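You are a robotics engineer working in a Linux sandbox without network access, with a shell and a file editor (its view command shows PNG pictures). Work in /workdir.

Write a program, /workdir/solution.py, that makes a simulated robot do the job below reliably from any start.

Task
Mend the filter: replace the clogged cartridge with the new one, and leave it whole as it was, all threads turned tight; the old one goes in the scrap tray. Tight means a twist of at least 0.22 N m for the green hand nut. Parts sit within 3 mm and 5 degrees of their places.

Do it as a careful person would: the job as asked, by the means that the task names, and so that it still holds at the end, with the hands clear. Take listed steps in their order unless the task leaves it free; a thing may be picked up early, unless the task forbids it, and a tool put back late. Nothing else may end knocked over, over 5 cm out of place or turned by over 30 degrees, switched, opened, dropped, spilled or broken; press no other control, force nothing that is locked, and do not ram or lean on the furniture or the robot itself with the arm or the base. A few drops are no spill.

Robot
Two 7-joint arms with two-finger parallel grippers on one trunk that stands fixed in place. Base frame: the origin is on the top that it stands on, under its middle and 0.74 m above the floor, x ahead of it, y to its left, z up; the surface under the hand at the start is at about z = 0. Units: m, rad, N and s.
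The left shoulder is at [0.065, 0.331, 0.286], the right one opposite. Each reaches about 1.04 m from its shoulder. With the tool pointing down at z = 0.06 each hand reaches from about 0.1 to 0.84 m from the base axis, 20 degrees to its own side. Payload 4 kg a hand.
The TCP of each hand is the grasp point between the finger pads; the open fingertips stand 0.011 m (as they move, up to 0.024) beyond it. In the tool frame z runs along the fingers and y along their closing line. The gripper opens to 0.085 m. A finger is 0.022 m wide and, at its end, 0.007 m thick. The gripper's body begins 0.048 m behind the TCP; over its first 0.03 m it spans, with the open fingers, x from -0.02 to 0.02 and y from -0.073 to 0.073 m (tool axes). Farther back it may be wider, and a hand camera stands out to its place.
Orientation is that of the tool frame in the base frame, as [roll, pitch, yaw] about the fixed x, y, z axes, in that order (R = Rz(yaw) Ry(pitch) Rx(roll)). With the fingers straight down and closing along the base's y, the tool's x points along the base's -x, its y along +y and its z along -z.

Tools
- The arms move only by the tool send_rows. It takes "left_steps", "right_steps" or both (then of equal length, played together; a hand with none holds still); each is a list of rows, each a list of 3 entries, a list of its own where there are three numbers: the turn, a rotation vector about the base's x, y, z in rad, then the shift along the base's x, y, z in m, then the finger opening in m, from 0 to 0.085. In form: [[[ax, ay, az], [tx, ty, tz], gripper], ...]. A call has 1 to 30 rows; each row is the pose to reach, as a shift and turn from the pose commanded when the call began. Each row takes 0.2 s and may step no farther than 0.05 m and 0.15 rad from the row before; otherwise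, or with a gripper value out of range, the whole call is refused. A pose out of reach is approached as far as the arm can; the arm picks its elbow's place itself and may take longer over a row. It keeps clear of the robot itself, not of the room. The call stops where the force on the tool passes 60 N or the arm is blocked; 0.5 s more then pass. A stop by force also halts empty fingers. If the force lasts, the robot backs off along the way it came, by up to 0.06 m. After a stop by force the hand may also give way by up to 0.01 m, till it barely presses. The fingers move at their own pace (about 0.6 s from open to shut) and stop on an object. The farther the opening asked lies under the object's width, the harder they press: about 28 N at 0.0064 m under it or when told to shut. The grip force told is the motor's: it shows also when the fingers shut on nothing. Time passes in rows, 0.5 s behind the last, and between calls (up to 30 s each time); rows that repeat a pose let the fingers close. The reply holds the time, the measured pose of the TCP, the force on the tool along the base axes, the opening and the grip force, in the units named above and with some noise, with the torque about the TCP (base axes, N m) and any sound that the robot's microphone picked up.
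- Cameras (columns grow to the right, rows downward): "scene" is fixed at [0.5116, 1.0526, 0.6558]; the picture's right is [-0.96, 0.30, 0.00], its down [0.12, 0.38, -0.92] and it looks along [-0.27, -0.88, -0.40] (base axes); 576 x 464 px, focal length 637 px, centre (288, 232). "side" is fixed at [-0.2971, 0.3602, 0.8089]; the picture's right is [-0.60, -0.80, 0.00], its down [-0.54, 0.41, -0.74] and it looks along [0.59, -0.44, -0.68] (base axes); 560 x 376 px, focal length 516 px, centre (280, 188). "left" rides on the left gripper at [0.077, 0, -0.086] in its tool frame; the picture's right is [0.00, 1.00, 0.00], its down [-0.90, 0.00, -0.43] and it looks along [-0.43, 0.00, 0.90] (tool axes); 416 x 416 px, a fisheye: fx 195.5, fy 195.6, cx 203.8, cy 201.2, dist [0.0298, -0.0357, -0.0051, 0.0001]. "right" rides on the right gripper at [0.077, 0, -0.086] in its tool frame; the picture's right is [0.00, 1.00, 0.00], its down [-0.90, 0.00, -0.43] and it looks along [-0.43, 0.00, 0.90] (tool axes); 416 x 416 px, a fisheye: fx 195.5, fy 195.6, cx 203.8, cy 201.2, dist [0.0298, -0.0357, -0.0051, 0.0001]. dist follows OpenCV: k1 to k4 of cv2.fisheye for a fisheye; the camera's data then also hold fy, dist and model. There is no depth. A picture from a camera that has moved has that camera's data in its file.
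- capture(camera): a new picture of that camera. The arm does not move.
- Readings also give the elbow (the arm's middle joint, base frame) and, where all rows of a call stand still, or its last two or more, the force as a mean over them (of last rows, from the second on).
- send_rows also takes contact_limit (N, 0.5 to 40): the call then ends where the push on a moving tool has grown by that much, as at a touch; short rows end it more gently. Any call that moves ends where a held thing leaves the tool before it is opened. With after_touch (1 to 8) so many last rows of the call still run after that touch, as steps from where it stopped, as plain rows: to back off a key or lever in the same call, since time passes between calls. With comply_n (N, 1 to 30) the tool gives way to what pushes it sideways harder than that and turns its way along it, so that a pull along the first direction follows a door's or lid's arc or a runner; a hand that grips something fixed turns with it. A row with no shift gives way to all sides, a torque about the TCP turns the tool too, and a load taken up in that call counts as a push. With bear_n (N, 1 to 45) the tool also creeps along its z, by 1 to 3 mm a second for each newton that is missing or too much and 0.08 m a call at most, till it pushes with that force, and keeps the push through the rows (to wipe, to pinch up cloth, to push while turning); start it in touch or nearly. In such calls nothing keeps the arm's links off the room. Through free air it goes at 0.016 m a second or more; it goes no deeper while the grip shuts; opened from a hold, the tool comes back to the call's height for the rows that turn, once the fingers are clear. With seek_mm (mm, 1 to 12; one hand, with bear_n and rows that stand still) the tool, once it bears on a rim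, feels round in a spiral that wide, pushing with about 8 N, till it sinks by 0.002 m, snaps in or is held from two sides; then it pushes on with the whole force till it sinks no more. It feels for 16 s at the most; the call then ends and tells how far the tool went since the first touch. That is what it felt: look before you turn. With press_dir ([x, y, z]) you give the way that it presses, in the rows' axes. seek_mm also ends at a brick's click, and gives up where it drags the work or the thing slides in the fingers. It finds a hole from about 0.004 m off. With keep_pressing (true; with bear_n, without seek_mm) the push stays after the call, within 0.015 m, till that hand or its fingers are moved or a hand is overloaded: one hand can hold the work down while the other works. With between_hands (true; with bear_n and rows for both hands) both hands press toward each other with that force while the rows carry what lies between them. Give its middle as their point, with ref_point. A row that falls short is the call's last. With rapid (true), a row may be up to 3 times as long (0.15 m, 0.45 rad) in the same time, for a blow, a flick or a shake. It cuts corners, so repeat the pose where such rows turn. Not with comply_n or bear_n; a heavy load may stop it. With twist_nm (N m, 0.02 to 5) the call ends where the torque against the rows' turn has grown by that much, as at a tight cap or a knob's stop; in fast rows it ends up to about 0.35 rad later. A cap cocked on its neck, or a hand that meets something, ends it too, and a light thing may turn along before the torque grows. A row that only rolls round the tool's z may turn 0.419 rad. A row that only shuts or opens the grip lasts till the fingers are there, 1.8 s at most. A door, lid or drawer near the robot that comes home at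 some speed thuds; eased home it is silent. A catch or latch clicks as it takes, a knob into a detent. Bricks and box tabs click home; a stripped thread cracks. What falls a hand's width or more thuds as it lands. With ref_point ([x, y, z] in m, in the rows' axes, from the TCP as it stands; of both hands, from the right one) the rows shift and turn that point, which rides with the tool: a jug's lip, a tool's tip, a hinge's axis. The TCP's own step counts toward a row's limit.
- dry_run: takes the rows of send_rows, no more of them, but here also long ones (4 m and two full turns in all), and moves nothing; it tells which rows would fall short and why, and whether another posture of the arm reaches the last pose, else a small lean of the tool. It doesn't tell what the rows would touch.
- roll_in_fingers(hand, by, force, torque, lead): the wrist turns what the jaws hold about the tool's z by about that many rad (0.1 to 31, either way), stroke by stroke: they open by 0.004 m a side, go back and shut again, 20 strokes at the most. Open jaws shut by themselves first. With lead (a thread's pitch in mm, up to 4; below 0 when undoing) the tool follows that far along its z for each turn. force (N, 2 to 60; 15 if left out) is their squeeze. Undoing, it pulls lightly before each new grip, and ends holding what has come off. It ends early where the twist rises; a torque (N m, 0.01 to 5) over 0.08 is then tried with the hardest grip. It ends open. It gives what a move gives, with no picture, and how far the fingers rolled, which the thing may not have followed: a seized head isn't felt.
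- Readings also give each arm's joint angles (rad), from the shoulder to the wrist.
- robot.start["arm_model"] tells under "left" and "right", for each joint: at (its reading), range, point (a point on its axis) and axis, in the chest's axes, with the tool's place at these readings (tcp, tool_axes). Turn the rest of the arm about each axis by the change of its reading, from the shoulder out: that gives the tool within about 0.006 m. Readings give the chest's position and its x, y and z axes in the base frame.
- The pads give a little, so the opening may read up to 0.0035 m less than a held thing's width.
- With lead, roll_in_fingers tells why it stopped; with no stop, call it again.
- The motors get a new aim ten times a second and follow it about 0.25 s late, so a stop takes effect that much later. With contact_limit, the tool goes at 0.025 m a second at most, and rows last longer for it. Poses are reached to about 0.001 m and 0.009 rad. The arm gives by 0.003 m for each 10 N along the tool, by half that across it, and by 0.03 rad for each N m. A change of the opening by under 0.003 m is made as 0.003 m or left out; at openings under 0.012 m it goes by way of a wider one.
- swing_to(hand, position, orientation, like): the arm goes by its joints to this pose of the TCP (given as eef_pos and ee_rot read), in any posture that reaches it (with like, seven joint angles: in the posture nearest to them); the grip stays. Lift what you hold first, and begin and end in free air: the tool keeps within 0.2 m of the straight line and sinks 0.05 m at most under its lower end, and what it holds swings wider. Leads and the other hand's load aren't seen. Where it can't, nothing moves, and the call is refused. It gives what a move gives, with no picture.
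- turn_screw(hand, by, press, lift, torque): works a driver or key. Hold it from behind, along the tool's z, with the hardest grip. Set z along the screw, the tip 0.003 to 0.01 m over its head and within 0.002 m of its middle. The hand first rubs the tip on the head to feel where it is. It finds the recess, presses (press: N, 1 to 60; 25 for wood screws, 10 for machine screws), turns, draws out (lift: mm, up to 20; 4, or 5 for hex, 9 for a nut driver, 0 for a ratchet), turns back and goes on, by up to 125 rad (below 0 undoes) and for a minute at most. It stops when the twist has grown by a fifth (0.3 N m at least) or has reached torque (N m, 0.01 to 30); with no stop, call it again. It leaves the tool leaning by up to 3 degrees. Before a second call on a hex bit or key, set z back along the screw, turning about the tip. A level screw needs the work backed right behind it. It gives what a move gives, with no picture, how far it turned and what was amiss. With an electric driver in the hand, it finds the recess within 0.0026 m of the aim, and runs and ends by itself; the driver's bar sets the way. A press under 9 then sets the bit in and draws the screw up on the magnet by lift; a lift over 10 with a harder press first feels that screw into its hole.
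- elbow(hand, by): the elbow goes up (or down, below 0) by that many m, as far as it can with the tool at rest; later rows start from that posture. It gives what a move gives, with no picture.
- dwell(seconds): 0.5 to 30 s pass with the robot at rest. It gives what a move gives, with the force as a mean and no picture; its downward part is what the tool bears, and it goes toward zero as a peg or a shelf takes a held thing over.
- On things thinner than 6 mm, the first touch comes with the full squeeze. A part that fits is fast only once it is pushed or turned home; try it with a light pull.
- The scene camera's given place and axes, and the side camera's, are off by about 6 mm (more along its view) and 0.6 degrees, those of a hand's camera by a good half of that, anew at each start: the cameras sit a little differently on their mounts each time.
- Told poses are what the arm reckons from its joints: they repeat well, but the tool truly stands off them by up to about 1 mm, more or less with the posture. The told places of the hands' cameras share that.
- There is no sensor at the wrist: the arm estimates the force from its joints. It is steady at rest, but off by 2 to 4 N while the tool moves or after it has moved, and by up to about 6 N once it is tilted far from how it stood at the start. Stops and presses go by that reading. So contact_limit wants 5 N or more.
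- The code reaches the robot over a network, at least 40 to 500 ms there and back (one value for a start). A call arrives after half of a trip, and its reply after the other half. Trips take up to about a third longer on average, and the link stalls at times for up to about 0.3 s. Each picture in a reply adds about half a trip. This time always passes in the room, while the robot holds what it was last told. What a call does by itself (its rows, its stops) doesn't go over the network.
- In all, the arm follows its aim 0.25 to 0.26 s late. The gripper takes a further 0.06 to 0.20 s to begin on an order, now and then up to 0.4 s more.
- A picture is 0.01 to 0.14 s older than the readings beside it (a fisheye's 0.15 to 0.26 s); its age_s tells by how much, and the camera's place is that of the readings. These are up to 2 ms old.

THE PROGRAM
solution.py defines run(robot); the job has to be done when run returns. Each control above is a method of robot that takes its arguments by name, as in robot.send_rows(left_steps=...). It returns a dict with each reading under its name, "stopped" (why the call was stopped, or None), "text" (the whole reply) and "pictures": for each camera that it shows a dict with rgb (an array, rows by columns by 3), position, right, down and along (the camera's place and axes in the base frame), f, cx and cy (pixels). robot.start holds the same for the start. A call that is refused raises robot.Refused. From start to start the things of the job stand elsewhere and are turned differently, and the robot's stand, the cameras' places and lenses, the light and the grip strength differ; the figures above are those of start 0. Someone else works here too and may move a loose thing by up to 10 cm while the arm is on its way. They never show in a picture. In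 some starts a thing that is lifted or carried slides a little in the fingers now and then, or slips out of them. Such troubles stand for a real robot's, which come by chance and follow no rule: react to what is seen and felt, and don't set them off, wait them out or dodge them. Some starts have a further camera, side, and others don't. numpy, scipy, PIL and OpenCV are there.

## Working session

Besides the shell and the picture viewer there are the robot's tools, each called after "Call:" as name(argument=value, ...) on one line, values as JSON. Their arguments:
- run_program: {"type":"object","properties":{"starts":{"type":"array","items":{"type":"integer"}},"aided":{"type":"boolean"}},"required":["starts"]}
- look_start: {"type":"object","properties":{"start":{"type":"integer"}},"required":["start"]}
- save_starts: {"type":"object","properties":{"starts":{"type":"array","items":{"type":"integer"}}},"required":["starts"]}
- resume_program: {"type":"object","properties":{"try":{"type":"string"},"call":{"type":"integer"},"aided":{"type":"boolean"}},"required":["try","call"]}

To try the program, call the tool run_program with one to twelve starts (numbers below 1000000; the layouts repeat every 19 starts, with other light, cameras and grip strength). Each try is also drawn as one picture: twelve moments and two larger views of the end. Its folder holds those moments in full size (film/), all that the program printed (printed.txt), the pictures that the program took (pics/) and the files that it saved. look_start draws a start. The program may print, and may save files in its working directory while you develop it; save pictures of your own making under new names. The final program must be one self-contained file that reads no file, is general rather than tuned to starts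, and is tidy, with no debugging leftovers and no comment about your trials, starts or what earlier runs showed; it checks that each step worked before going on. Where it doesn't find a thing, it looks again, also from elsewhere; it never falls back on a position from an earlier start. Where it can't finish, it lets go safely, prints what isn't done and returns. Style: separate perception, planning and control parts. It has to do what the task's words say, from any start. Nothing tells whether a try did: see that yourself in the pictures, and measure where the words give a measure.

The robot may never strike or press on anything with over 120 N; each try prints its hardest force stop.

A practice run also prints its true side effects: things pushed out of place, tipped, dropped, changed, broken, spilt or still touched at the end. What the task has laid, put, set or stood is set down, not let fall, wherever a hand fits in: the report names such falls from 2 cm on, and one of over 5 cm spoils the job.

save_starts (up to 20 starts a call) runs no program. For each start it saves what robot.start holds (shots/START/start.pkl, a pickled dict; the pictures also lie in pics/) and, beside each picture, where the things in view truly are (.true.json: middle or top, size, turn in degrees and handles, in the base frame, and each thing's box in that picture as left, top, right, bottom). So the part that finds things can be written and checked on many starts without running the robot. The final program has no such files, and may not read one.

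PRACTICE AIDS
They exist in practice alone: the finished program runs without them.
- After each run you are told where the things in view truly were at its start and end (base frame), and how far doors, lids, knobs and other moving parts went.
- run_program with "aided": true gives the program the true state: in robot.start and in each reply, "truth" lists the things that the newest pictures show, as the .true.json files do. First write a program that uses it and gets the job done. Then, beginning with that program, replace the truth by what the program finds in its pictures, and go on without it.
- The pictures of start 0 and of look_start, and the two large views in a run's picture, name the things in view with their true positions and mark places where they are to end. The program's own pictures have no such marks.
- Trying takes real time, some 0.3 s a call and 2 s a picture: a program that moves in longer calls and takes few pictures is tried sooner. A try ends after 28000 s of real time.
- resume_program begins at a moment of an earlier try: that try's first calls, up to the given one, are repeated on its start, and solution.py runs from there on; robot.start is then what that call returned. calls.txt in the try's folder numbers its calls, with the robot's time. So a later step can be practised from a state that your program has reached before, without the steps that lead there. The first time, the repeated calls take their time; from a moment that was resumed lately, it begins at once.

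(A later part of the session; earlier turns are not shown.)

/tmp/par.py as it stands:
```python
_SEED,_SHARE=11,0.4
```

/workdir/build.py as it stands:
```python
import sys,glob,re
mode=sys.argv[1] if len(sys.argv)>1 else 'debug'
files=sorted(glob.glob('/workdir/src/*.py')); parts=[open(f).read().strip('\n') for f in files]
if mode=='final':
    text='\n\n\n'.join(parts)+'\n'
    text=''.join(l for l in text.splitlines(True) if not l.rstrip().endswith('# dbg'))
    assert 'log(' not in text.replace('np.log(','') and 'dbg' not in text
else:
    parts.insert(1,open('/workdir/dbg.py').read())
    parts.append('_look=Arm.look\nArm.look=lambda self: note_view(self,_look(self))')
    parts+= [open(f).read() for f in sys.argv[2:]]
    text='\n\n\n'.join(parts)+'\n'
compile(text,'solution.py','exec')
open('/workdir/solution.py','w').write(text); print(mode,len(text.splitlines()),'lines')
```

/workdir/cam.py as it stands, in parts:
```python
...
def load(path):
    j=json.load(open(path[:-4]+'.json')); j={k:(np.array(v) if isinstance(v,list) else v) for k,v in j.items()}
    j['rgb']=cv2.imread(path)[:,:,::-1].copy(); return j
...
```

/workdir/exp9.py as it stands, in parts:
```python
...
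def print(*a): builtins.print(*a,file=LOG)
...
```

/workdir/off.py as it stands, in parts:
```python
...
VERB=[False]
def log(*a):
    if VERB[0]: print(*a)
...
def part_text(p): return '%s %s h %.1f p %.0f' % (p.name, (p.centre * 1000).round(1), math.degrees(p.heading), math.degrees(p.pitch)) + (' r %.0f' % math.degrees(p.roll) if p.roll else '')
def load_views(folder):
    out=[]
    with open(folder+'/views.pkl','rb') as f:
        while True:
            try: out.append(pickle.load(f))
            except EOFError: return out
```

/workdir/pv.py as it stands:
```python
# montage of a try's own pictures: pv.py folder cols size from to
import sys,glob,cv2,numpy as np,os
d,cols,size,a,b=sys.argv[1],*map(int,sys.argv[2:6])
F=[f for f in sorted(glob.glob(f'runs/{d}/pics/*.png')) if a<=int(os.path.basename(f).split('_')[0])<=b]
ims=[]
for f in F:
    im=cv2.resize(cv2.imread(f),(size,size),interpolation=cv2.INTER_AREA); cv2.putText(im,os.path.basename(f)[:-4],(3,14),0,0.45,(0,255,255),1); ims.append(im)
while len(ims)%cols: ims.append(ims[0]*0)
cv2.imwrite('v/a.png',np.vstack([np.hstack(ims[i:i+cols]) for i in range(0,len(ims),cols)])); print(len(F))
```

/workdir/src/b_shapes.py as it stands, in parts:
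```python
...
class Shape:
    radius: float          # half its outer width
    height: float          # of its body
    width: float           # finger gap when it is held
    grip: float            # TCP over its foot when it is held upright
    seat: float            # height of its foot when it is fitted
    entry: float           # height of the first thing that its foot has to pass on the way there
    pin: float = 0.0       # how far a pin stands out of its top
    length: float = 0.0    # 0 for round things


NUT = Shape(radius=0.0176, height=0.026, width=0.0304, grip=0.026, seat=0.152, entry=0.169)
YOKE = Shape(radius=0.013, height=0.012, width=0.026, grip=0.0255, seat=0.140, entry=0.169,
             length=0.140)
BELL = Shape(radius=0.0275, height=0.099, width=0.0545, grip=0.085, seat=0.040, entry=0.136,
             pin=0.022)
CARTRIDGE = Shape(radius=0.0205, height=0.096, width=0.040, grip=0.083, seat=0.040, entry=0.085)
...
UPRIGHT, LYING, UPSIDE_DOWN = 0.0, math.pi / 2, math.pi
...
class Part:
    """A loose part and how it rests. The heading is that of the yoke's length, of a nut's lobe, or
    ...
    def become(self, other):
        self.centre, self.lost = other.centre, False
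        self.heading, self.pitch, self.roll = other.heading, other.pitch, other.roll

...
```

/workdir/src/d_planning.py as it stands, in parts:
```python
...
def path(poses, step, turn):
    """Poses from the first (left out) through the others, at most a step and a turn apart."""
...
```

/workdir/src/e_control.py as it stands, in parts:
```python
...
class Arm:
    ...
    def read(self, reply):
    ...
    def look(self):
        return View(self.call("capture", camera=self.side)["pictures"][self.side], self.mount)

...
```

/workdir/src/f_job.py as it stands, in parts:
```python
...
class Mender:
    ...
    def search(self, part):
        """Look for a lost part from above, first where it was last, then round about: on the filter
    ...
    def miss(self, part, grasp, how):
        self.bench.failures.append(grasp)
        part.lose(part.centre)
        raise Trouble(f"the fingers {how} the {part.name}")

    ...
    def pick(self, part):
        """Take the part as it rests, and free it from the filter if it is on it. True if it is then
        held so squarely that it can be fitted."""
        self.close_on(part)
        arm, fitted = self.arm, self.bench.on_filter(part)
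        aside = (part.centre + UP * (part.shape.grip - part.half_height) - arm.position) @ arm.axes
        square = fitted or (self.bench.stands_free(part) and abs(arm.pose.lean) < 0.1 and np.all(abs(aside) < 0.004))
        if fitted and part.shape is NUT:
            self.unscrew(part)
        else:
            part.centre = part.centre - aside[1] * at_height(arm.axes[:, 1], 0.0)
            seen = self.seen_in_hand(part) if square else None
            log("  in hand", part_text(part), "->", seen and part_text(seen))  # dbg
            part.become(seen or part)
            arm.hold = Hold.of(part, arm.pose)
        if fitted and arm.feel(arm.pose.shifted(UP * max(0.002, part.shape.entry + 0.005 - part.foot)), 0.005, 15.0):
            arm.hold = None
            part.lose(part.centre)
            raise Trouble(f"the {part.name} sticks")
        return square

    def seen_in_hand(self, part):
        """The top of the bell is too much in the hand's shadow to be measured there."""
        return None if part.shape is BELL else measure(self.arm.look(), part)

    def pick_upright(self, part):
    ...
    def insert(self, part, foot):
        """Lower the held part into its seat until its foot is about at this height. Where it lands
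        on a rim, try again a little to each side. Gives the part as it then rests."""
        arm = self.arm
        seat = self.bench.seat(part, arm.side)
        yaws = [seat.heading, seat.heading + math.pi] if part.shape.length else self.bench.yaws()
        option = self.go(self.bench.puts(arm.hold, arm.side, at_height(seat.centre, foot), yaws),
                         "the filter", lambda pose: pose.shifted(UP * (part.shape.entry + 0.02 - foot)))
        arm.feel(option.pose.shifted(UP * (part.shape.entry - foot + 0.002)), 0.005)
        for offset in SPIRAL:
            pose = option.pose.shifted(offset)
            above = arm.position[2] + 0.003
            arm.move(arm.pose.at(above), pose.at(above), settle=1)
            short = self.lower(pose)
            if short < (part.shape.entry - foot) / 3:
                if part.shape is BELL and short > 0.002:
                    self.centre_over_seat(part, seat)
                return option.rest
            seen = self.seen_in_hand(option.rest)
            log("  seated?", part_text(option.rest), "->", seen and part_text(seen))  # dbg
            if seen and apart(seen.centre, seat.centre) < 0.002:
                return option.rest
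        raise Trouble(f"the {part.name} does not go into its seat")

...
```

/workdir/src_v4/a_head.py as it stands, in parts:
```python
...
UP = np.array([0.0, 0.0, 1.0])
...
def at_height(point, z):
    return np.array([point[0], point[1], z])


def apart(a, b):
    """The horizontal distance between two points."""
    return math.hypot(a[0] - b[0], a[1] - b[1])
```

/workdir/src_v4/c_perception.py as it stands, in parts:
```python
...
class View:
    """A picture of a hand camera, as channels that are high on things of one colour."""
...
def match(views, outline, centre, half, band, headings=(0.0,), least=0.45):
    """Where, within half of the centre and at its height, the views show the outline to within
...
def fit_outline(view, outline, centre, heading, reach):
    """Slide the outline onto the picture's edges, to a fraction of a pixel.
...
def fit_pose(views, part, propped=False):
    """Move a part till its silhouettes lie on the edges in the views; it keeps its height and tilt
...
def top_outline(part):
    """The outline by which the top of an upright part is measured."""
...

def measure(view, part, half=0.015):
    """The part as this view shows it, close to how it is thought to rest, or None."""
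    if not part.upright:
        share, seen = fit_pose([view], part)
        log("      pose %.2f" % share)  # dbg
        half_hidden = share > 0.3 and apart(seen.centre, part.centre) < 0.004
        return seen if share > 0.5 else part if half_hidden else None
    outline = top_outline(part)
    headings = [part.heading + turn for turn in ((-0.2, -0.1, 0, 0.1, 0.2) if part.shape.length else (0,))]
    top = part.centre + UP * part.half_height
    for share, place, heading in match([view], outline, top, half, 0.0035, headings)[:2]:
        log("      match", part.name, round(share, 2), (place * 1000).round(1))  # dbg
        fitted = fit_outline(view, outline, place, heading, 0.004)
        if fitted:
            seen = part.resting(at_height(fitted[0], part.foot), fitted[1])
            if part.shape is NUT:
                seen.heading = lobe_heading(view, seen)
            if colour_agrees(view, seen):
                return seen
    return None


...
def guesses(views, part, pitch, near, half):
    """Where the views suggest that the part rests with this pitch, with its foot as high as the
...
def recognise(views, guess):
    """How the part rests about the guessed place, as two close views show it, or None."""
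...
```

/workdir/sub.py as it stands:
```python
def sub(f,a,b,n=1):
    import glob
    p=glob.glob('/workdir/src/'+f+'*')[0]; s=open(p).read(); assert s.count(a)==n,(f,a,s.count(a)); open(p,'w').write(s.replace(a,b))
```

```bash
cd /workdir && awk '$2>330 && $2<640' runs/033_start146/calls.txt | cut -c1-160 | tr '\n' ';' | cut -c1-6000
```

```text
170 331.6 s send_rows;171 332.5 s send_rows;172 333.9 s send_rows;173 337.9 s send_rows;174 339.0 s send_rows;175 340.6 s send_rows;176 344.5 s send_rows;177 345.5 s send_rows;178 346.9 s send_rows;179 350.8 s send_rows;180 352.0 s send_rows;181 353.6 s send_rows;182 357.5 s send_rows;183 358.5 s send_rows;184 359.6 s send_rows;185 363.5 s send_rows;186 364.7 s send_rows;187 366.5 s send_rows;188 370.3 s send_rows;189 371.3 s send_rows;190 372.7 s send_rows;191 376.5 s send_rows;192 377.7 s send_rows;193 378.9 s send_rows;194 380.4 s dry_run;195 381.2 s send_rows;196 384.8 s send_rows;197 389.4 s send_rows;198 392.5 s send_rows;199 393.9 s send_rows;200 395.3 s send_rows;201 395.4 s capture;202 395.6 s dry_run;203 397.2 s send_rows;204 398.6 s elbow;205 402.4 s send_rows;206 402.6 s capture;207 405.7 s send_rows;208 406.7 s send_rows;209 407.9 s send_rows;210 408.0 s capture;211 410.1 s send_rows;212 415.1 s dry_run;213 416.0 s send_rows;214 419.6 s send_rows;215 424.2 s send_rows;216 425.0 s send_rows;217 428.2 s send_rows;218 429.4 s send_rows;219 430.8 s send_rows;220 430.8 s capture;221 431.2 s dry_run;222 432.6 s send_rows;223 435.8 s send_rows;224 435.9 s capture;225 440.0 s send_rows;226 440.9 s send_rows;227 442.3 s send_rows;228 446.9 s send_rows;229 447.7 s send_rows;230 449.5 s dry_run;231 451.1 s send_rows;232 455.1 s send_rows;233 459.7 s send_rows;234 460.5 s send_rows;235 463.7 s send_rows;236 464.9 s send_rows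;237 466.5 s send_rows;238 466.6 s capture;239 466.9 s dry_run;240 468.5 s send_rows;241 472.1 s send_rows;242 472.2 s capture;243 475.5 s send_rows;244 476.4 s send_rows;245 477.8 s send_rows;246 477.9 s capture;247 480.6 s send_rows;248 480.7 s dry_run;249 481.9 s send_rows;250 484.9 s send_rows;251 485.0 s capture;252 489.8 s send_rows;253 490.6 s send_rows;254 493.5 s send_rows;255 494.9 s send_rows;256 496.3 s send_rows;257 496.4 s capture;258 499.5 s send_rows;259 502.3 s swing_to;260 504.7 s swing_to;261 504.8 s dry_run;262 505.6 s send_rows;263 510.2 s send_rows;264 510.3 s capture;265 513.4 s send_rows;266 514.4 s send_rows;267 515.8 s send_rows;268 515.9 s capture;269 516.1 s dry_run;270 517.9 s send_rows;271 520.3 s send_rows;272 521.7 s send_rows;273 522.9 s send_rows;274 527.2 s send_rows;275 528.6 s send_rows;276 530.0 s send_rows;277 530.1 s capture;278 533.4 s send_rows;279 536.3 s swing_to;280 538.7 s swing_to;281 538.8 s dry_run;282 539.6 s send_rows;283 543.4 s send_rows;284 543.5 s capture;285 547.4 s send_rows;286 548.4 s send_rows;287 549.8 s send_rows;288 550.0 s dry_run;289 552.5 s send_rows;290 556.3 s send_rows;291 557.7 s send_rows;292 558.9 s send_rows;293 563.5 s send_rows;294 567.3 s send_rows;295 568.7 s send_rows;296 570.3 s send_rows;297 570.4 s capture;298 571.8 s dry_run;299 572.6 s send_rows;300 576.4 s send_rows;301 576.5 s capture;302 579.6 s send_rows;303 580.6 s send_rows;304 581.9 s send_rows;305 582.0 s capture;306 582.4 s dry_run;307 584.1 s send_rows;308 587.3 s send_rows;309 588.7 s send_rows;310 589.9 s send_rows;311 592.7 s send_rows;312 592.8 s capture;313 594.1 s send_rows;314 595.9 s send_rows;315 597.1 s send_rows;316 598.5 s send_rows;317 598.5 s capture;318 600.1 s send_rows;319 600.9 s send_rows;320 601.0 s dry_run;321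 601.8 s send_rows;322 604.0 s send_rows;323 604.1 s capture;324 605.8 s dry_run;325 606.6 s send_rows;326 611.2 s send_rows;327 613.4 s send_rows;328 613.5 s capture;329 613.8 s dry_run;330 614.9 s send_rows;331 617.8 s elbow;332 622.4 s send_rows;333 625.0 s send_rows;334 625.1 s capture;335 628.9 s send_rows;336 631.2 s elbow;337 635.8 s swing_to;338 638.2 s swing_to;339 638.3 s dry_run;340 639.1 s send_rows;
```

```bash
cd /workdir && python pv.py 033_start146 4 400 297 334; ls runs/033_start146/; ls runs/033_start146/film
```

```text
5
calls.txt
film
film.png
pics
printed.txt
solution.py
00_0s.png
01_59s.png
02_139s.png
03_222s.png
04_440s.png
05_674s.png
06_923s.png
07_1140s.png
08_1556s.png
09_1914s.png
10_2482s.png
11_2635s.png
```

View /workdir/v/a.png

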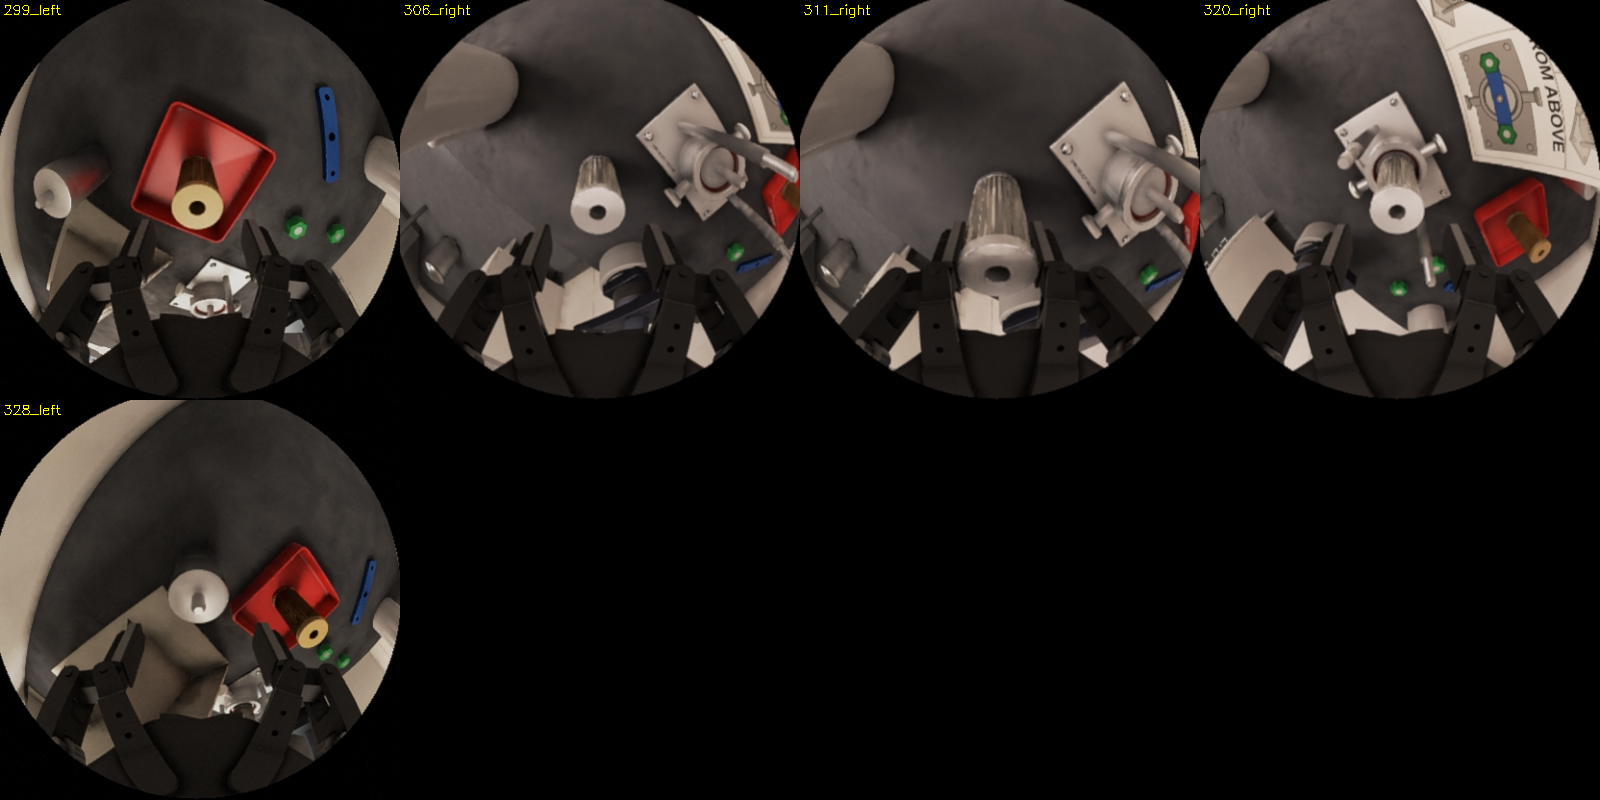

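```bash
cd /workdir && python pv.py 033_start146 4 400 335 400
```

```text
11
```

View /workdir/v/a.png

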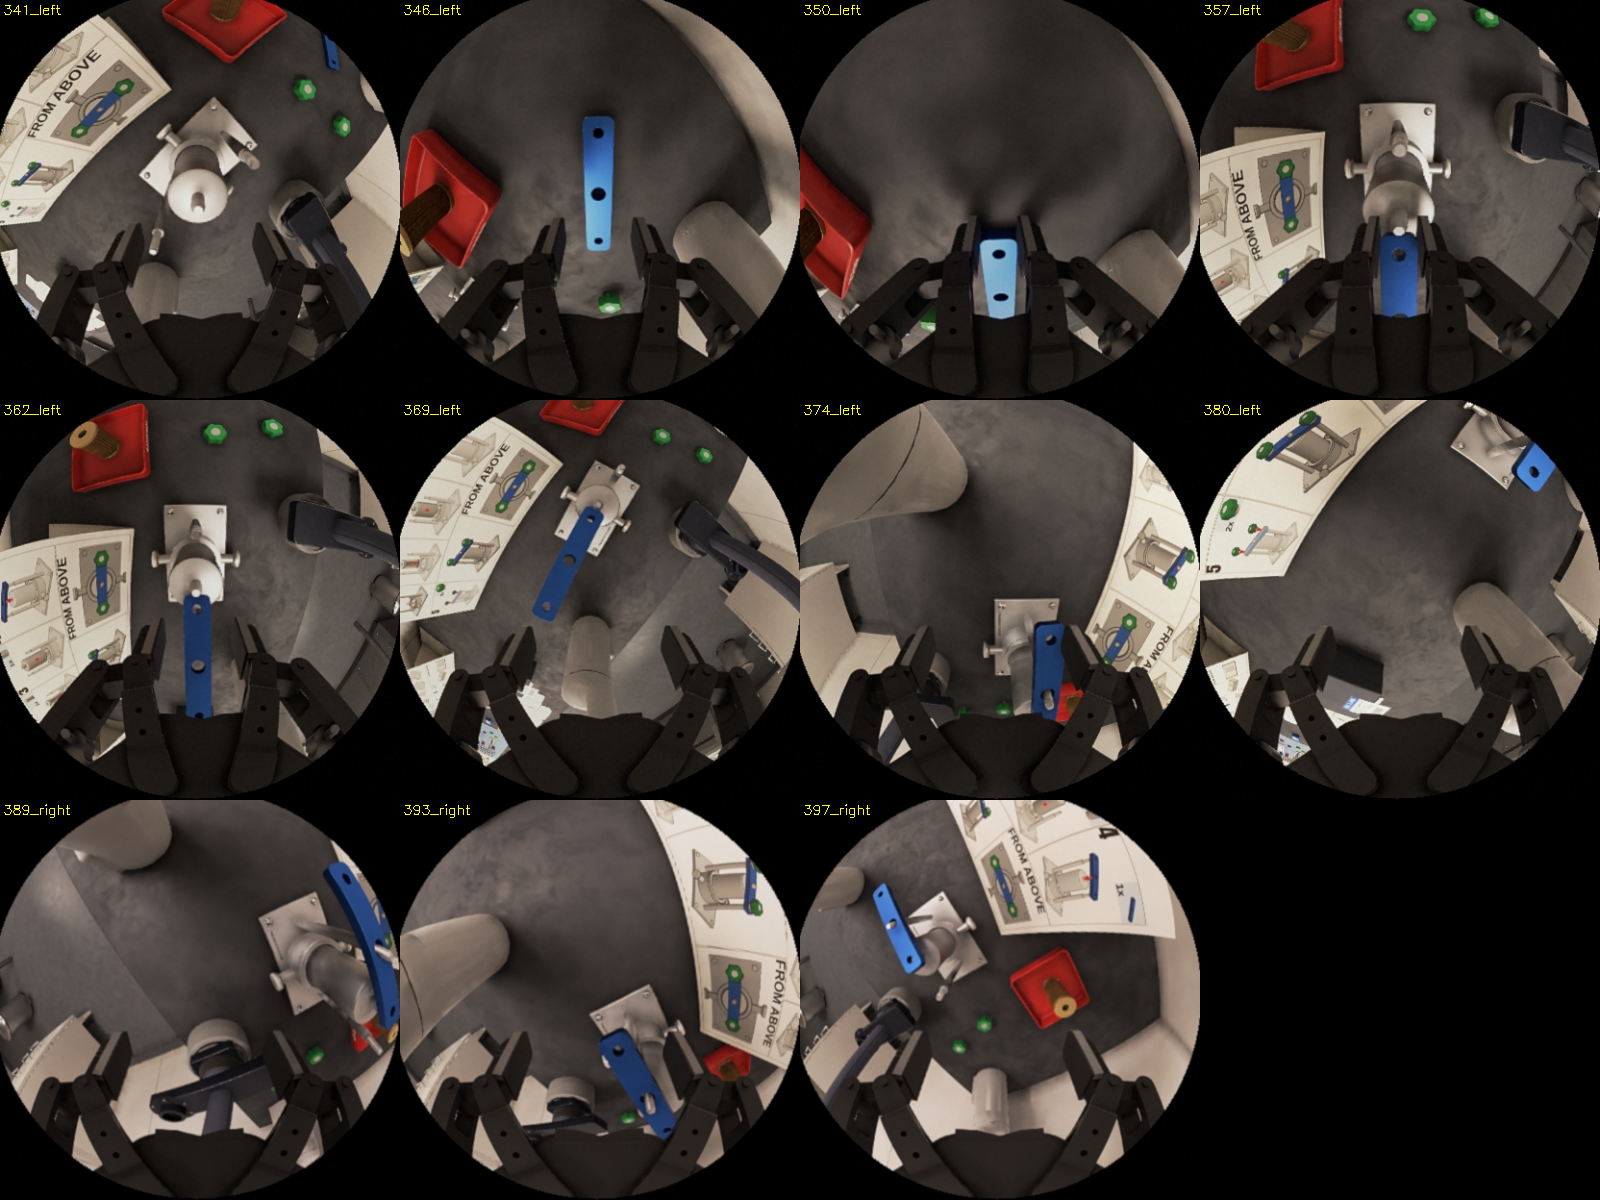

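```bash
cd /workdir && cat lg.sh; grep -h "in hand" runs/0[12]*/printed.txt runs/03*/printed.txt | awk '{k=""; for(i=1;i<=NF;i++){ if($i=="hand"){k=$(i+1)" "$(i+2); break}}; sub(/ \[.*/,"",k); n=($NF=="None"); c[k]++; z[k]+=n} END{for(k in c) print k, c[k], z[k]}' | sort | head -20; grep -h "in hand" runs/032*/printed.txt | head -8
```

```text
#!/bin/bash
# lg.sh folder [from] [to] [all]
awk -v a=${2:-0} -v b=${3:-99999} '$1>=a && $1<=b' runs/$1/log.txt | if [ -z "$4" ]; then grep -v -E '  \. (left|right)|  pic |  match |  fit |undo rise|do up|    T '; else cat; fi | sed -E "s/stopped in row ([0-9]+) \((left|right) hand\): the force on the tool changed.*/TOUCH/; s/np.float64//g; s/array//g" | cut -c1-${W:-190}
```

```bash
cd /workdir && ls runs | sed 's/_start.*//' | uniq -c | tr '\n' ' '; echo; grep -h "in hand" runs/02[0-3]*/log.txt | head -5; python - <<'E'
import glob,re,collections
c=collections.Counter(); z=collections.defaultdict(list)
for f in sorted(glob.glob('runs/0*/log.txt')):
    r=int(f.split('/')[1][:3])
    if r<14: continue
    for l in open(f):
        if 'in hand' in l:
            name=re.search(r'in hand (\D+?) [\[\(\d-]',l)
            name=name.group(1) if name else l
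            c[name]+=1
            if l.strip().endswith('None'): z[name].append((f.split('/')[1],l.split()[0]))
for k in c: print(k,c[k],len(z[k]), z[k][:40] if 'bell' not in k else '')
E
```

```text
      1 002       1 003       1 004       1 005       1 006       1 007       1 008       1 009      12 010       8 011       4 012       2 013      12 014      10 015       6 016      12 017       1 018      12 019       1 020       1 021       8 022       6 023      12 024      12 025       2 026       1 027       1 028       8 029       1 030       1 031       8 032      12 033 
 640.0   in hand bell [331.3  99.9  54.2] h 356.6 p 44 -> None
 699.4   in hand bell [283.1  67.   27.2] h 88.9 p 90 -> None
 747.9   in hand bell [330.4  98.5  55.2] h -3.4 p 46 -> None
 807.8   in hand bell [281.1  65.3  27.2] h 88.9 p 90 -> None
 858.0   in hand bell [90.6 96.8 49.5] h 584.9 p 0 -> None
yoke 167 17 [('014_start54', '668.7'), ('014_start54', '695.3'), ('016_start44', '582.8'), ('017_start102', '382.1'), ('017_start105', '703.4'), ('017_start105', '747.8'), ('018_start45', '1203.8'), ('019_start107', '411.6'), ('021_start110', '921.6'), ('026_start141', '584.2'), ('029_start24', '741.5'), ('029_start27', '707.5'), ('029_start30', '498.5'), ('032_start20', '525.3'), ('032_start21', '845.8'), ('032_start29', '824.0'), ('032_start31', '507.4')]
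bell 155 149 
clogged cartridge 72 5 [('016_start44', '751.0'), ('016_start45', '846.3'), ('022_start20', '519.5'), ('029_start37', '528.9'), ('032_start26', '675.1')]
new cartridge 83 12 [('016_start44', '854.1'), ('019_start109', '492.4'), ('022_start20', '660.8'), ('022_start20', '752.8'), ('022_start33', '573.4'), ('022_start33', '627.3'), ('022_start36', '729.5'), ('029_start19', '563.9'), ('029_start30', '707.0'), ('029_start36', '741.5'), ('032_start21', '645.2'), ('032_start21', '701.0')]
right nut 59 10 [('016_start41', '262.0'), ('016_start44', '267.9'), ('022_start23', '279.8'), ('029_start24', '835.7'), ('029_start24', '898.5'), ('032_start21', '960.1'), ('032_start21', '1024.5'), ('032_start26', '1137.1'), ('032_start31', '252.2'), ('032_start31', '803.2')]
left nut 63 16 [('016_start44', '458.8'), ('022_start20', '1109.8'), ('022_start20', '1170.8'), ('026_start141', '479.5'), ('026_start141', '530.3'), ('029_start27', '423.7'), ('029_start30', '447.4'), ('029_start30', '1109.5'), ('029_start36', '1185.1'), ('029_start36', '1249.8'), ('031_start25', '686.9'), ('032_start20', '434.1'), ('032_start29', '1138.5'), ('032_start29', '1248.9'), ('032_start29', '1295.2'), ('032_start31', '463.7')]
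```

```bash
cd /workdir && python - <<'E'
import glob,re,collections
for f in sorted(glob.glob('runs/0*/log.txt')):
    r=int(f.split('/')[1][:3])
    if r<14: continue
    L=[l for l in open(f) if not re.search(r'  \. (left|right)',l)]
    for i,l in enumerate(L):
        if 'in hand' in l and 'bell' not in l and l.strip().endswith('None'):
            looked='pic' in ''.join(L[max(0,i-6):i]) and any(' pic ' in x and float(x.split()[0])>float(l.split()[0])-0.6 for x in L[max(0,i-6):i])
            if looked:
                nxt=[x for x in L[i+1:i+8] if ' go ' in x or 'TROUBLE' in x][:1]
                print(f.split('/')[1], l.strip()[:90], '|', [x.strip()[:70] for x in L[max(0,i-5):i] if 'match' in x or 'fit' in x or 'pic' in x][-3:], '|', nxt and nxt[0].strip()[:40])
E
```

```text
014_start54 668.7   in hand yoke [277.7 361.6   6. ] h -45.3 p 0 -> None | ['668.7         pic 44', '668.7       match yoke 1.0 [277.7 361.6  12. ]', '668.7       fit blue agree 0.50 swell 0.0 px 0.60'] | 668.7   go a free spot left cost 0.72 [2
014_start54 695.3   in hand yoke [279.3 361.1   6. ] h -44.6 p 0 -> None | ['695.3         pic 47', '695.3       match yoke 1.0 [280.7 361.1  12. ]', '695.3       fit blue agree 0.47 swell -0.0 px 0.59'] | 695.3   go a free spot left cost 0.72 [2
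017_start102 382.1   in hand yoke [188.9 -28.7 146. ] h 90.3 p 0 -> None | ['382.1         pic 20', '382.1       match yoke 1.0 [188.9 -30.1 152. ]', '382.1       fit blue agree 0.50 swell -0.2 px 0.64'] | 384.2   go a free spot left cost 1.75 [2
019_start107 411.6   in hand yoke [139.   22.6 146. ] h 90.0 p 0 -> None | ['411.6         pic 20', '411.6       match yoke 0.99 [139.   19.8 152. ]', '411.6       fit blue agree 0.50 swell -0.4 px 0.64'] | 414.1   go a free spot left cost 0.80 [ 
026_start141 584.2   in hand yoke [111.3 -70.  146. ] h 90.5 p 0 -> None | ['584.2         pic 31', '584.2       match yoke 1.0 [111.3 -68.6 152. ]', '584.2       fit blue agree 0.47 swell -0.1 px 0.63'] | 587.1   go a free spot right cost 1.40 [
029_start30 498.5   in hand yoke [139.5  19.2 146. ] h 89.3 p 0 -> None | ['498.5         pic 28', '498.5       match yoke 1.0 [139.5  17.8 152. ]', '498.5       fit blue agree 0.50 swell -0.3 px 0.66'] | 500.9   go a free spot left cost 2.23 [ 
032_start31 507.4   in hand yoke [139.7  22.5 146. ] h 90.6 p 0 -> None | ['507.4         pic 34', '507.4       match yoke 0.99 [139.7  21.1 152. ]', '507.4       fit blue agree 0.50 swell -0.3 px 0.66'] | 509.6   go a free spot left cost 1.25 [ 
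```

```bash
cd /workdir && grep -n "def fit_outline" -A17 src/c_perception.py | tail -6; python - <<'E'
import glob,re,collections,numpy as np
S=collections.defaultdict(list)
for f in sorted(glob.glob('runs/0*/log.txt')):
    r=int(f.split('/')[1][:3])
    if r<14: continue
    L=[l for l in open(f) if not re.search(r'  \. (left|right)',l)]
    for i,l in enumerate(L):
        if 'in hand' in l and 'bell' not in l:
            m=[x for x in L[max(0,i-5):i] if 'match' in x and abs(float(x.split()[0])-float(l.split()[0]))<0.3]
            if m:
                g=re.search(r'match (\D+) ([\d.]+)',m[0]); S[g.group(1).split()[-1]].append(float(g.group(2)))
for k,v in S.items(): print(k,len(v),np.sort(v)[:8],np.median(v))
E
cat t16.py | head -40; cat runs/033_start146/pics/350_left.json
```

```text
158-        heading, swell = heading + change[2], swell + change[3]
159-    log("      fit", outline.channel, "agree %.2f swell %.1f px %.2f" % (agreeing.mean(), swell * 1000, pixel * 1000))  # dbg
160-    return (centre, heading) if agreeing.mean() > 0.5 and abs(swell) < 0.001 + 0.8 * pixel else None
161-
162-
163-def drum(radius, low, high):
yoke 157 [0.85 0.86 0.9  0.91 0.93 0.94 0.94 0.95] 1.0
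cartridge 138 [0.98 0.98 0.98 0.98 0.98 0.98 0.98 0.98] 0.99
nut 96 [0.78 0.91 0.92 0.93 0.93 0.95 0.96 0.98] 0.99
# bench from an unaided run (no truth): parse the survey line
from off import *
import functools
@functools.cache
def bench_of(d):
    R=load_views(d); M={r['side']:r['mount'] for r in R}
    first=[r for r in R if not np.any(r['mount']) and r['position'][2]>0.3]
    V=[View(r['picture'],M[r['side']]) for r in first]
    s=open(d+'/log.txt').read(); i=s.index('survey {'); t=s[i:(s+'STEP').index('STEP',i)]
    n=[float(x) for x in re.findall(r'-?\d+\.\d*',t)]
    st=np.array(n[6:12]).reshape(2,3); c=st.mean(0)
    b=Bench({'left':st,'right':np.array(n[:6]).reshape(2,3)},TableMap(V,c),find_tray(V,c,0.35)); b.V=V; b.newc=np.array(n[-4:-1])
    return b
def draw(b,d):
    t=b.table
    plans=np.array([np.where(v.clear_of_fingers(t.grid),v.sample('light',t.grid),np.nan) for v in b.V])
    g=np.nan_to_num(np.exp(np.nanmedian(plans,0))-20).clip(0,255)
    im=np.stack([g,g,g],-1)
    im[...,1]+=(t.room>0.03)*60+(t.room>0)*30; im[...,2]+=(t.foreign>0)*70+(t.foreign>0.04)*60
    im=cv2.resize(im.clip(0,255).astype(np.uint8)[::-1,::-1],None,fx=3,fy=3,interpolation=cv2.INTER_NEAREST)
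    def px(p):
        c=(np.array(p[:2])-t.grid[0,0,:2])/t.CELL; n=len(t.grid)-1
        return int((n-c[1])*3),int((n-c[0])*3)
    for x,y,r,top in b.obstacles():
        if r!=0.012: cv2.circle(im,px((x,y)),max(1,int(r/t.CELL*3)),(255,200,0),1)
    for s in SIDES:
        for r in (0.25,0.64): cv2.circle(im,px(shoulder(s)),int(r/t.CELL*3),(0,255,255) if s=='left' else (255,0,255),1)
    im=im[140:560].copy(); cv2.putText(im,d,(4,16),0,0.5,(0,255,255),1); return im
if __name__=='__main__':
    import sys,warnings; warnings.simplefilter('ignore')
    ims=[draw(bench_of('runs/'+d),d) for d in sys.argv[1:]]
    while len(ims)%2: ims.append(ims[0]*0)
    cv2.imwrite('v/a.png',np.vstack([np.hstack(ims[i:i+2]) for i in range(0,len(ims),2)]))
{"position": [0.2531, -0.3274, 0.1125], "right": [-0.7022, -0.712, -0.0005], "down": [-0.6426, 0.6334, 0.4311], "along": [-0.3067, 0.303, -0.9023], "f": 195.5, "cx": 203.8, "cy": 201.2, "fy": 195.6, "dist": [0.0298, -0.0357, -0.0051, 0.0001], "model": "fisheye", "age_s": 0.178}
```

```bash
cd /workdir && cat off.py | head -30; grep -n "def note_view" -A14 dbg.py
```

```text
import glob,pickle,re,time,os
exec(''.join(open(f).read()+'\n' for f in sorted(glob.glob('/workdir/src/*.py'))))
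VERB=[False]
def log(*a):
    if VERB[0]: print(*a)
np.set_printoptions(precision=4, suppress=True, linewidth=200)
def pose_text(p): return '%s yaw %.0f lean %.0f' % ((p.position * 1000).round(), math.degrees(p.yaw), math.degrees(p.lean))
def part_text(p): return '%s %s h %.1f p %.0f' % (p.name, (p.centre * 1000).round(1), math.degrees(p.heading), math.degrees(p.pitch)) + (' r %.0f' % math.degrees(p.roll) if p.roll else '')
def load_views(folder):
    out=[]
    with open(folder+'/views.pkl','rb') as f:
        while True:
            try: out.append(pickle.load(f))
            except EOFError: return out
18:def note_view(arm, view):
19-    _STATE['n'] += 1; log('        pic', _STATE['n'])
20-    with open('views.pkl', 'ab') as f: _pickle.dump(dict(n=_STATE['n'], side=arm.side, picture=view.picture, mount=arm.mount, position=arm.position, axes=arm.axes, gap=arm.gap, truth=_STATE['reply'].get('truth'), clock=_STATE['clock']), f)
21-    return view
```

```bash
cd /workdir && cat > t31.py <<'E'
from off import *
import warnings; warnings.simplefilter('ignore')
rows=[]
for f in sorted(glob.glob('runs/0*/log.txt')):
    r=int(f.split('/')[1][:3])
    if r not in (17,19,22,29,32,26,14): continue
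    L=open(f).read().splitlines(); R=None
    for i,l in enumerate(L):
        m=re.search(r'in hand yoke \[(.*?)\] h (\S+) p 0 ->',l)
        p=[x for x in L[max(0,i-5):i] if ' pic ' in x]
        if m and p and abs(float(p[-1].split()[0])-float(l.split()[0]))<0.3:
            R=R or {r['n']:r for r in load_views(os.path.dirname(f))}
            v=R[int(p[-1].split()[-1])]; view=View(v['picture'],v['mount'])
            c=np.array(m.group(1).split(),float)/1000; h=math.radians(float(m.group(2)))
            row=[]
            for s in (0,0.02,-0.02,0.03,-0.03,0.056,-0.056):
                part=Part('yoke',YOKE,'blue',c+s*v['axes'][:,0]*[1,1,0],h)
                top=part.centre+UP*part.half_height
                found=match([view],top_outline(part),top,0.004,0.0035,[h])
                seen=measure(view,part)
                row+= [found[0][0] if found else 0, -1 if seen is None else apart(seen.centre,c)*1000]
            rows.append(row)
A=np.array(rows); print(len(A))
for j,s in enumerate((0,0.02,-0.02,0.03,-0.03,0.056,-0.056)):
    sh,e=A[:,2*j],A[:,2*j+1]
    print(s,'share min %.2f med %.2f max %.2f'%(sh.min(),np.median(sh),sh.max()),'none',(e<0).sum(),'good',((e>=0)&(e<5)).sum(),'wrong',(e>=5).sum())
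E
time python t31.py
```

```text
128
0 share min 0.55 med 1.00 max 1.00 none 8 good 120 wrong 0
0.02 share min 0.00 med 0.66 max 0.81 none 9 good 118 wrong 1
-0.02 share min 0.47 med 0.89 max 0.97 none 74 good 30 wrong 24
0.03 share min 0.00 med 0.54 max 0.73 none 99 good 4 wrong 25
-0.03 share min 0.46 med 0.67 max 0.97 none 87 good 0 wrong 41
0.056 share min 0.00 med 0.50 max 0.62 none 128 good 0 wrong 0
-0.056 share min 0.00 med 0.56 max 0.77 none 127 good 0 wrong 1
real	0m40.468s
user	0m37.807s
sys	0m2.372s
```

```bash
cd /workdir && cp -r src src_v5 && PYTHONPATH=. python - <<'E'
from sub import sub
sub('b', '''    length: float = 0.0    # 0 for round things
''', '''    length: float = 0.0    # 0 for round things
    shaded: bool = False   # whether its top is too much in the hand's shadow to be measured while it is held
''')
sub('b', '''             pin=0.022)''', '''             pin=0.022, shaded=True)''')
sub('c', '''def measure(view, part, half=0.015):
''', '''def match_top(view, part, half, least=0.45):
    """Where, roughly, the view shows the top of an upright part, close to where it is thought to be."""
    headings = [part.heading + turn for turn in ((-0.2, -0.1, 0, 0.1, 0.2) if part.shape.length else (0,))]
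    return match([view], top_outline(part), part.centre + UP * part.half_height, half, 0.0035, headings, least)


def measure(view, part, half=0.015):
''')
sub('c', '''    outline = top_outline(part)
    headings = [part.heading + turn for turn in ((-0.2, -0.1, 0, 0.1, 0.2) if part.shape.length else (0,))]
    top = part.centre + UP * part.half_height
    for share, place, heading in match([view], outline, top, half, 0.0035, headings)[:2]:
''', '''    for share, place, heading in match_top(view, part, half)[:2]:
''')
sub('c', '''        fitted = fit_outline(view, outline, place, heading, 0.004)''', '''        fitted = fit_outline(view, top_outline(part), place, heading, 0.004)''')
sub('f', '''            seen = self.seen_in_hand(part) if square else None
            log("  in hand", part_text(part), "->", seen and part_text(seen))  # dbg
            part.become(seen or part)
''', '''            if square and not part.shape.shaded:
                self.check_grip(part)
''')
sub('f', '''    def seen_in_hand(self, part):
        """The top of the bell is too much in the hand's shadow to be measured there."""
        return None if part.shape is BELL else measure(self.arm.look(), part)
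''', '''    def check_grip(self, part):
        """See that the part is between the fingers as it should be, and note where exactly."""
        view = self.arm.look()
        seen = measure(view, part)
        log("  in hand", part_text(part), "->", seen and part_text(seen))  # dbg
        if seen:
            part.become(seen)
        elif not match_top(view, part, 0.005, 0.85):
            self.miss(part, self.arm.pose, "are not seen to hold")
''')
sub('f', '''            seen = self.seen_in_hand(option.rest)
''', '''            seen = None if part.shape.shaded else measure(arm.look(), option.rest)
''')
E
cat > t32.py <<'E'
from off import *
import json, warnings; warnings.simplefilter('ignore')
from PIL import Image
def view(n):
    f='runs/033_start146/pics/'+n
    p=json.load(open(f+'.json')); p={k:(np.array(v) if isinstance(v,list) else v) for k,v in p.items()}; p['rgb']=np.array(Image.open(f+'.png').convert('RGB'))
    return View(p,np.zeros(6))
yoke=Part('yoke',YOKE,'blue',np.zeros(3))
v=view('346_left'); g=guesses([v],yoke,UPRIGHT,at_height(v.eye,0),0.2)[0][1]; g=measure(v,g); print(part_text(g))
v=view('350_left'); print(measure(v,g), match_top(v,g,0.005,0.3))
print([ (s,part_text(p)) for s,p in guesses([v],yoke,UPRIGHT,at_height(v.eye,0),0.2)[:2]])
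for n in ('369_left','397_right'):
    v=view(n)
    print(n,[ (round(s,2),part_text(p)) for s,p in guesses([v],yoke,UPRIGHT,np.array([0.189,0.07,0.14]),0.07)[:3]])
VERB[0]=True
V=[view('374_left'),view('393_right')]
g=guesses([view('369_left')],yoke,UPRIGHT,np.array([0.189,0.07,0.14]),0.07)[0][1]
print(recognise(V,g))
for tilt in (0,0.45,-0.45):
    s,p=fit_pose(V,replace(g,pitch=tilt),True); print(round(s,2),part_text(p),p.foot)
E
python t32.py
```

```text
yoke [ 197.3 -274.     6. ] h 135.7 p 0
None [(0.4148824214935303, array([ 0.1917, -0.2698,  0.012 ]), np.float64(2.3682798007119854))]
[(0.9817498922348022, 'yoke [ 138.3 -221.     6. ] h 138.0 p 0'), (0.5924368500709534, 'yoke [ 216.7 -223.8    6. ] h 42.0 p 0')]
369_left [(0.92, 'yoke [186.2 142.8 146. ] h 90.0 p 0')]
397_right [(0.99, 'yoke [180.6 131.6 146. ] h 84.0 p 0')]
      recognise 0.49 yoke [189.6 114.9 163.9] h 92.3 p 19
None
0.66 yoke [188.9 127.7 157.3] h 92.5 p 20 r -4 0.1265581795839635
0.53 yoke [188.2 150.3 151.2] h 92.5 p 21 r -22 0.11595980461027397
0.3 yoke [188.4 142.7 153.4] h 86.3 p -11 r 5 0.13334997459265016
```

```bash
cd /workdir && cat mk.sh; ls hooks; cat hooks/resume.py 2>/dev/null | head -60; sed -n 1,17p dbg.py
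```

```text
#!/bin/bash
# mk.sh folder time count "{'yoke':(x,y,0)}"
echo "_FOLDER,_TIME,_COUNT,_LOST='$1',$2,$3,$4" > /tmp/par.py; python build.py debug hooks/resume.py /tmp/par.py
awk -v t=$2 '$2<=t' runs/$1/calls.txt | tail -1
collect.py
drop.py
layout.py
reach.py
resume.py
stress.py
survey.py
import re as _re
def _restore(self):
    d='/workdir/runs/'+_FOLDER; R=[]
    with open(d+'/views.pkl','rb') as f:
        while True:
            try: R.append(_pickle.load(f))
            except EOFError: break
    M={r['side']:r['mount'] for r in R}
    V=[View(r['picture'],M[r['side']]) for r in R if not np.any(r['mount']) and r['position'][2]>0.3]
    s=open(d+'/log.txt').read(); i=s.index('survey {'); t=s[i:s.index('STEP',i)]
    n=[float(x) for x in _re.findall(r'-?\d+\.\d*',t)]
    st=np.array(n[6:12]).reshape(2,3); c=st.mean(0)
    b=self.bench=Bench({'left':st,'right':np.array(n[:6]).reshape(2,3)},TableMap(V,c),find_tray(V,c,0.35))
    b.parts=[*self.nuts,self.yoke,self.bell,self.old,self.new]
    for p in b.parts: p.become(b.seat(p,'left'))
    self.new.centre=np.array(n[-4:-1]); self.main=max(SIDES,key=lambda side: apart(shoulder(side),b.tray.centre))
    for k,a in self.arms.items(): a.mount=M[k]; a.width=b.width[k]; a.opening=min(WIDEST,a.gap)
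    P={p.name:p for p in b.parts}; last=None
    for l in s.splitlines():
        m=_re.match(r'\s*([\d.]+) ',l)
        if not m: continue
        if float(m[1])>_TIME: break
        if 'STEP' in l: last=l.split('STEP ')[1]
        m=_re.search(r'(?:->|found) ([a-z ]+) \[([^\]]*)\] h ([-\d.]+) p ([-\d.]+)',l)
        if m:
            p=P[m[1]]; p.centre=np.array([float(x) for x in m[2].split()])/1000; p.heading=math.radians(float(m[3])); p.pitch=math.radians(float(m[4])); p.lost=False
    for name,near in _LOST.items(): P[name].lose(np.array(near))
    self.use(self.main); log('restored',last,[part_text(p) for p in b.parts]); return last
_steps=Mender.steps
def _later(self):
    last=_restore(self); S=_steps(self); i=[w for w,_,_ in S].index(last); return S[i:i+_COUNT]
Mender.steps=_later
import pickle as _pickle, time as _time
_LOG = open('log.txt', 'w', buffering=1); _T0 = _time.time(); _STATE = {'clock': 0, 'truth': {}, 'n': 0, 'reply': None}
np.set_printoptions(precision=4, suppress=True, linewidth=200)
def log(*a): print('%6.1f' % _STATE['clock'], *a, file=_LOG)
def pose_text(p): return '%s yaw %.0f lean %.0f' % ((p.position * 1000).round(1), math.degrees(p.yaw), math.degrees(p.lean))
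def part_text(p): return '%s %s h %.1f p %.0f' % (p.name, (p.centre * 1000).round(1), math.degrees(p.heading), math.degrees(p.pitch)) + (' r %.0f' % math.degrees(p.roll) if p.roll else '')
def note_reply(arm, reply):
    _STATE['clock'] = reply.get('clock', 0); _STATE['reply'] = reply
    k = arm.side; text = reply.get('text', '')
    i = text.lower().find('sound'); snd = text[i:i + 90].replace('\n', ' ') if i >= 0 else ''
    print('%6.1f' % _STATE['clock'], '        .', k, pose_text(arm.pose), 'gap %.1f' % (arm.gap * 1000), 'gf', reply.get(k + '_gripper_force'), 'F', reply.get(k + '_ft_force'), 'tw %.3f' % arm.twist,
          'elb', arm.elbow.round(2), 'q7', reply[k + '_joint angles'][6], arm.stopped or '', snd, file=_LOG)
    for t in reply.get('truth', []) or []:
        if 'centre' not in t or t['name'] in ('filter leaflet',): continue
        row = (t['name'], tuple(t['centre']), t.get('tilt'), round(t.get('yaw', 0) / 3))
        if row not in _STATE['truth']:
            _STATE['truth'][row] = 1; print('%6.1f' % _STATE['clock'], '        T', t['name'], t['centre'], 'yaw', t.get('yaw'), 'tilt', t.get('tilt'), file=_LOG)
```

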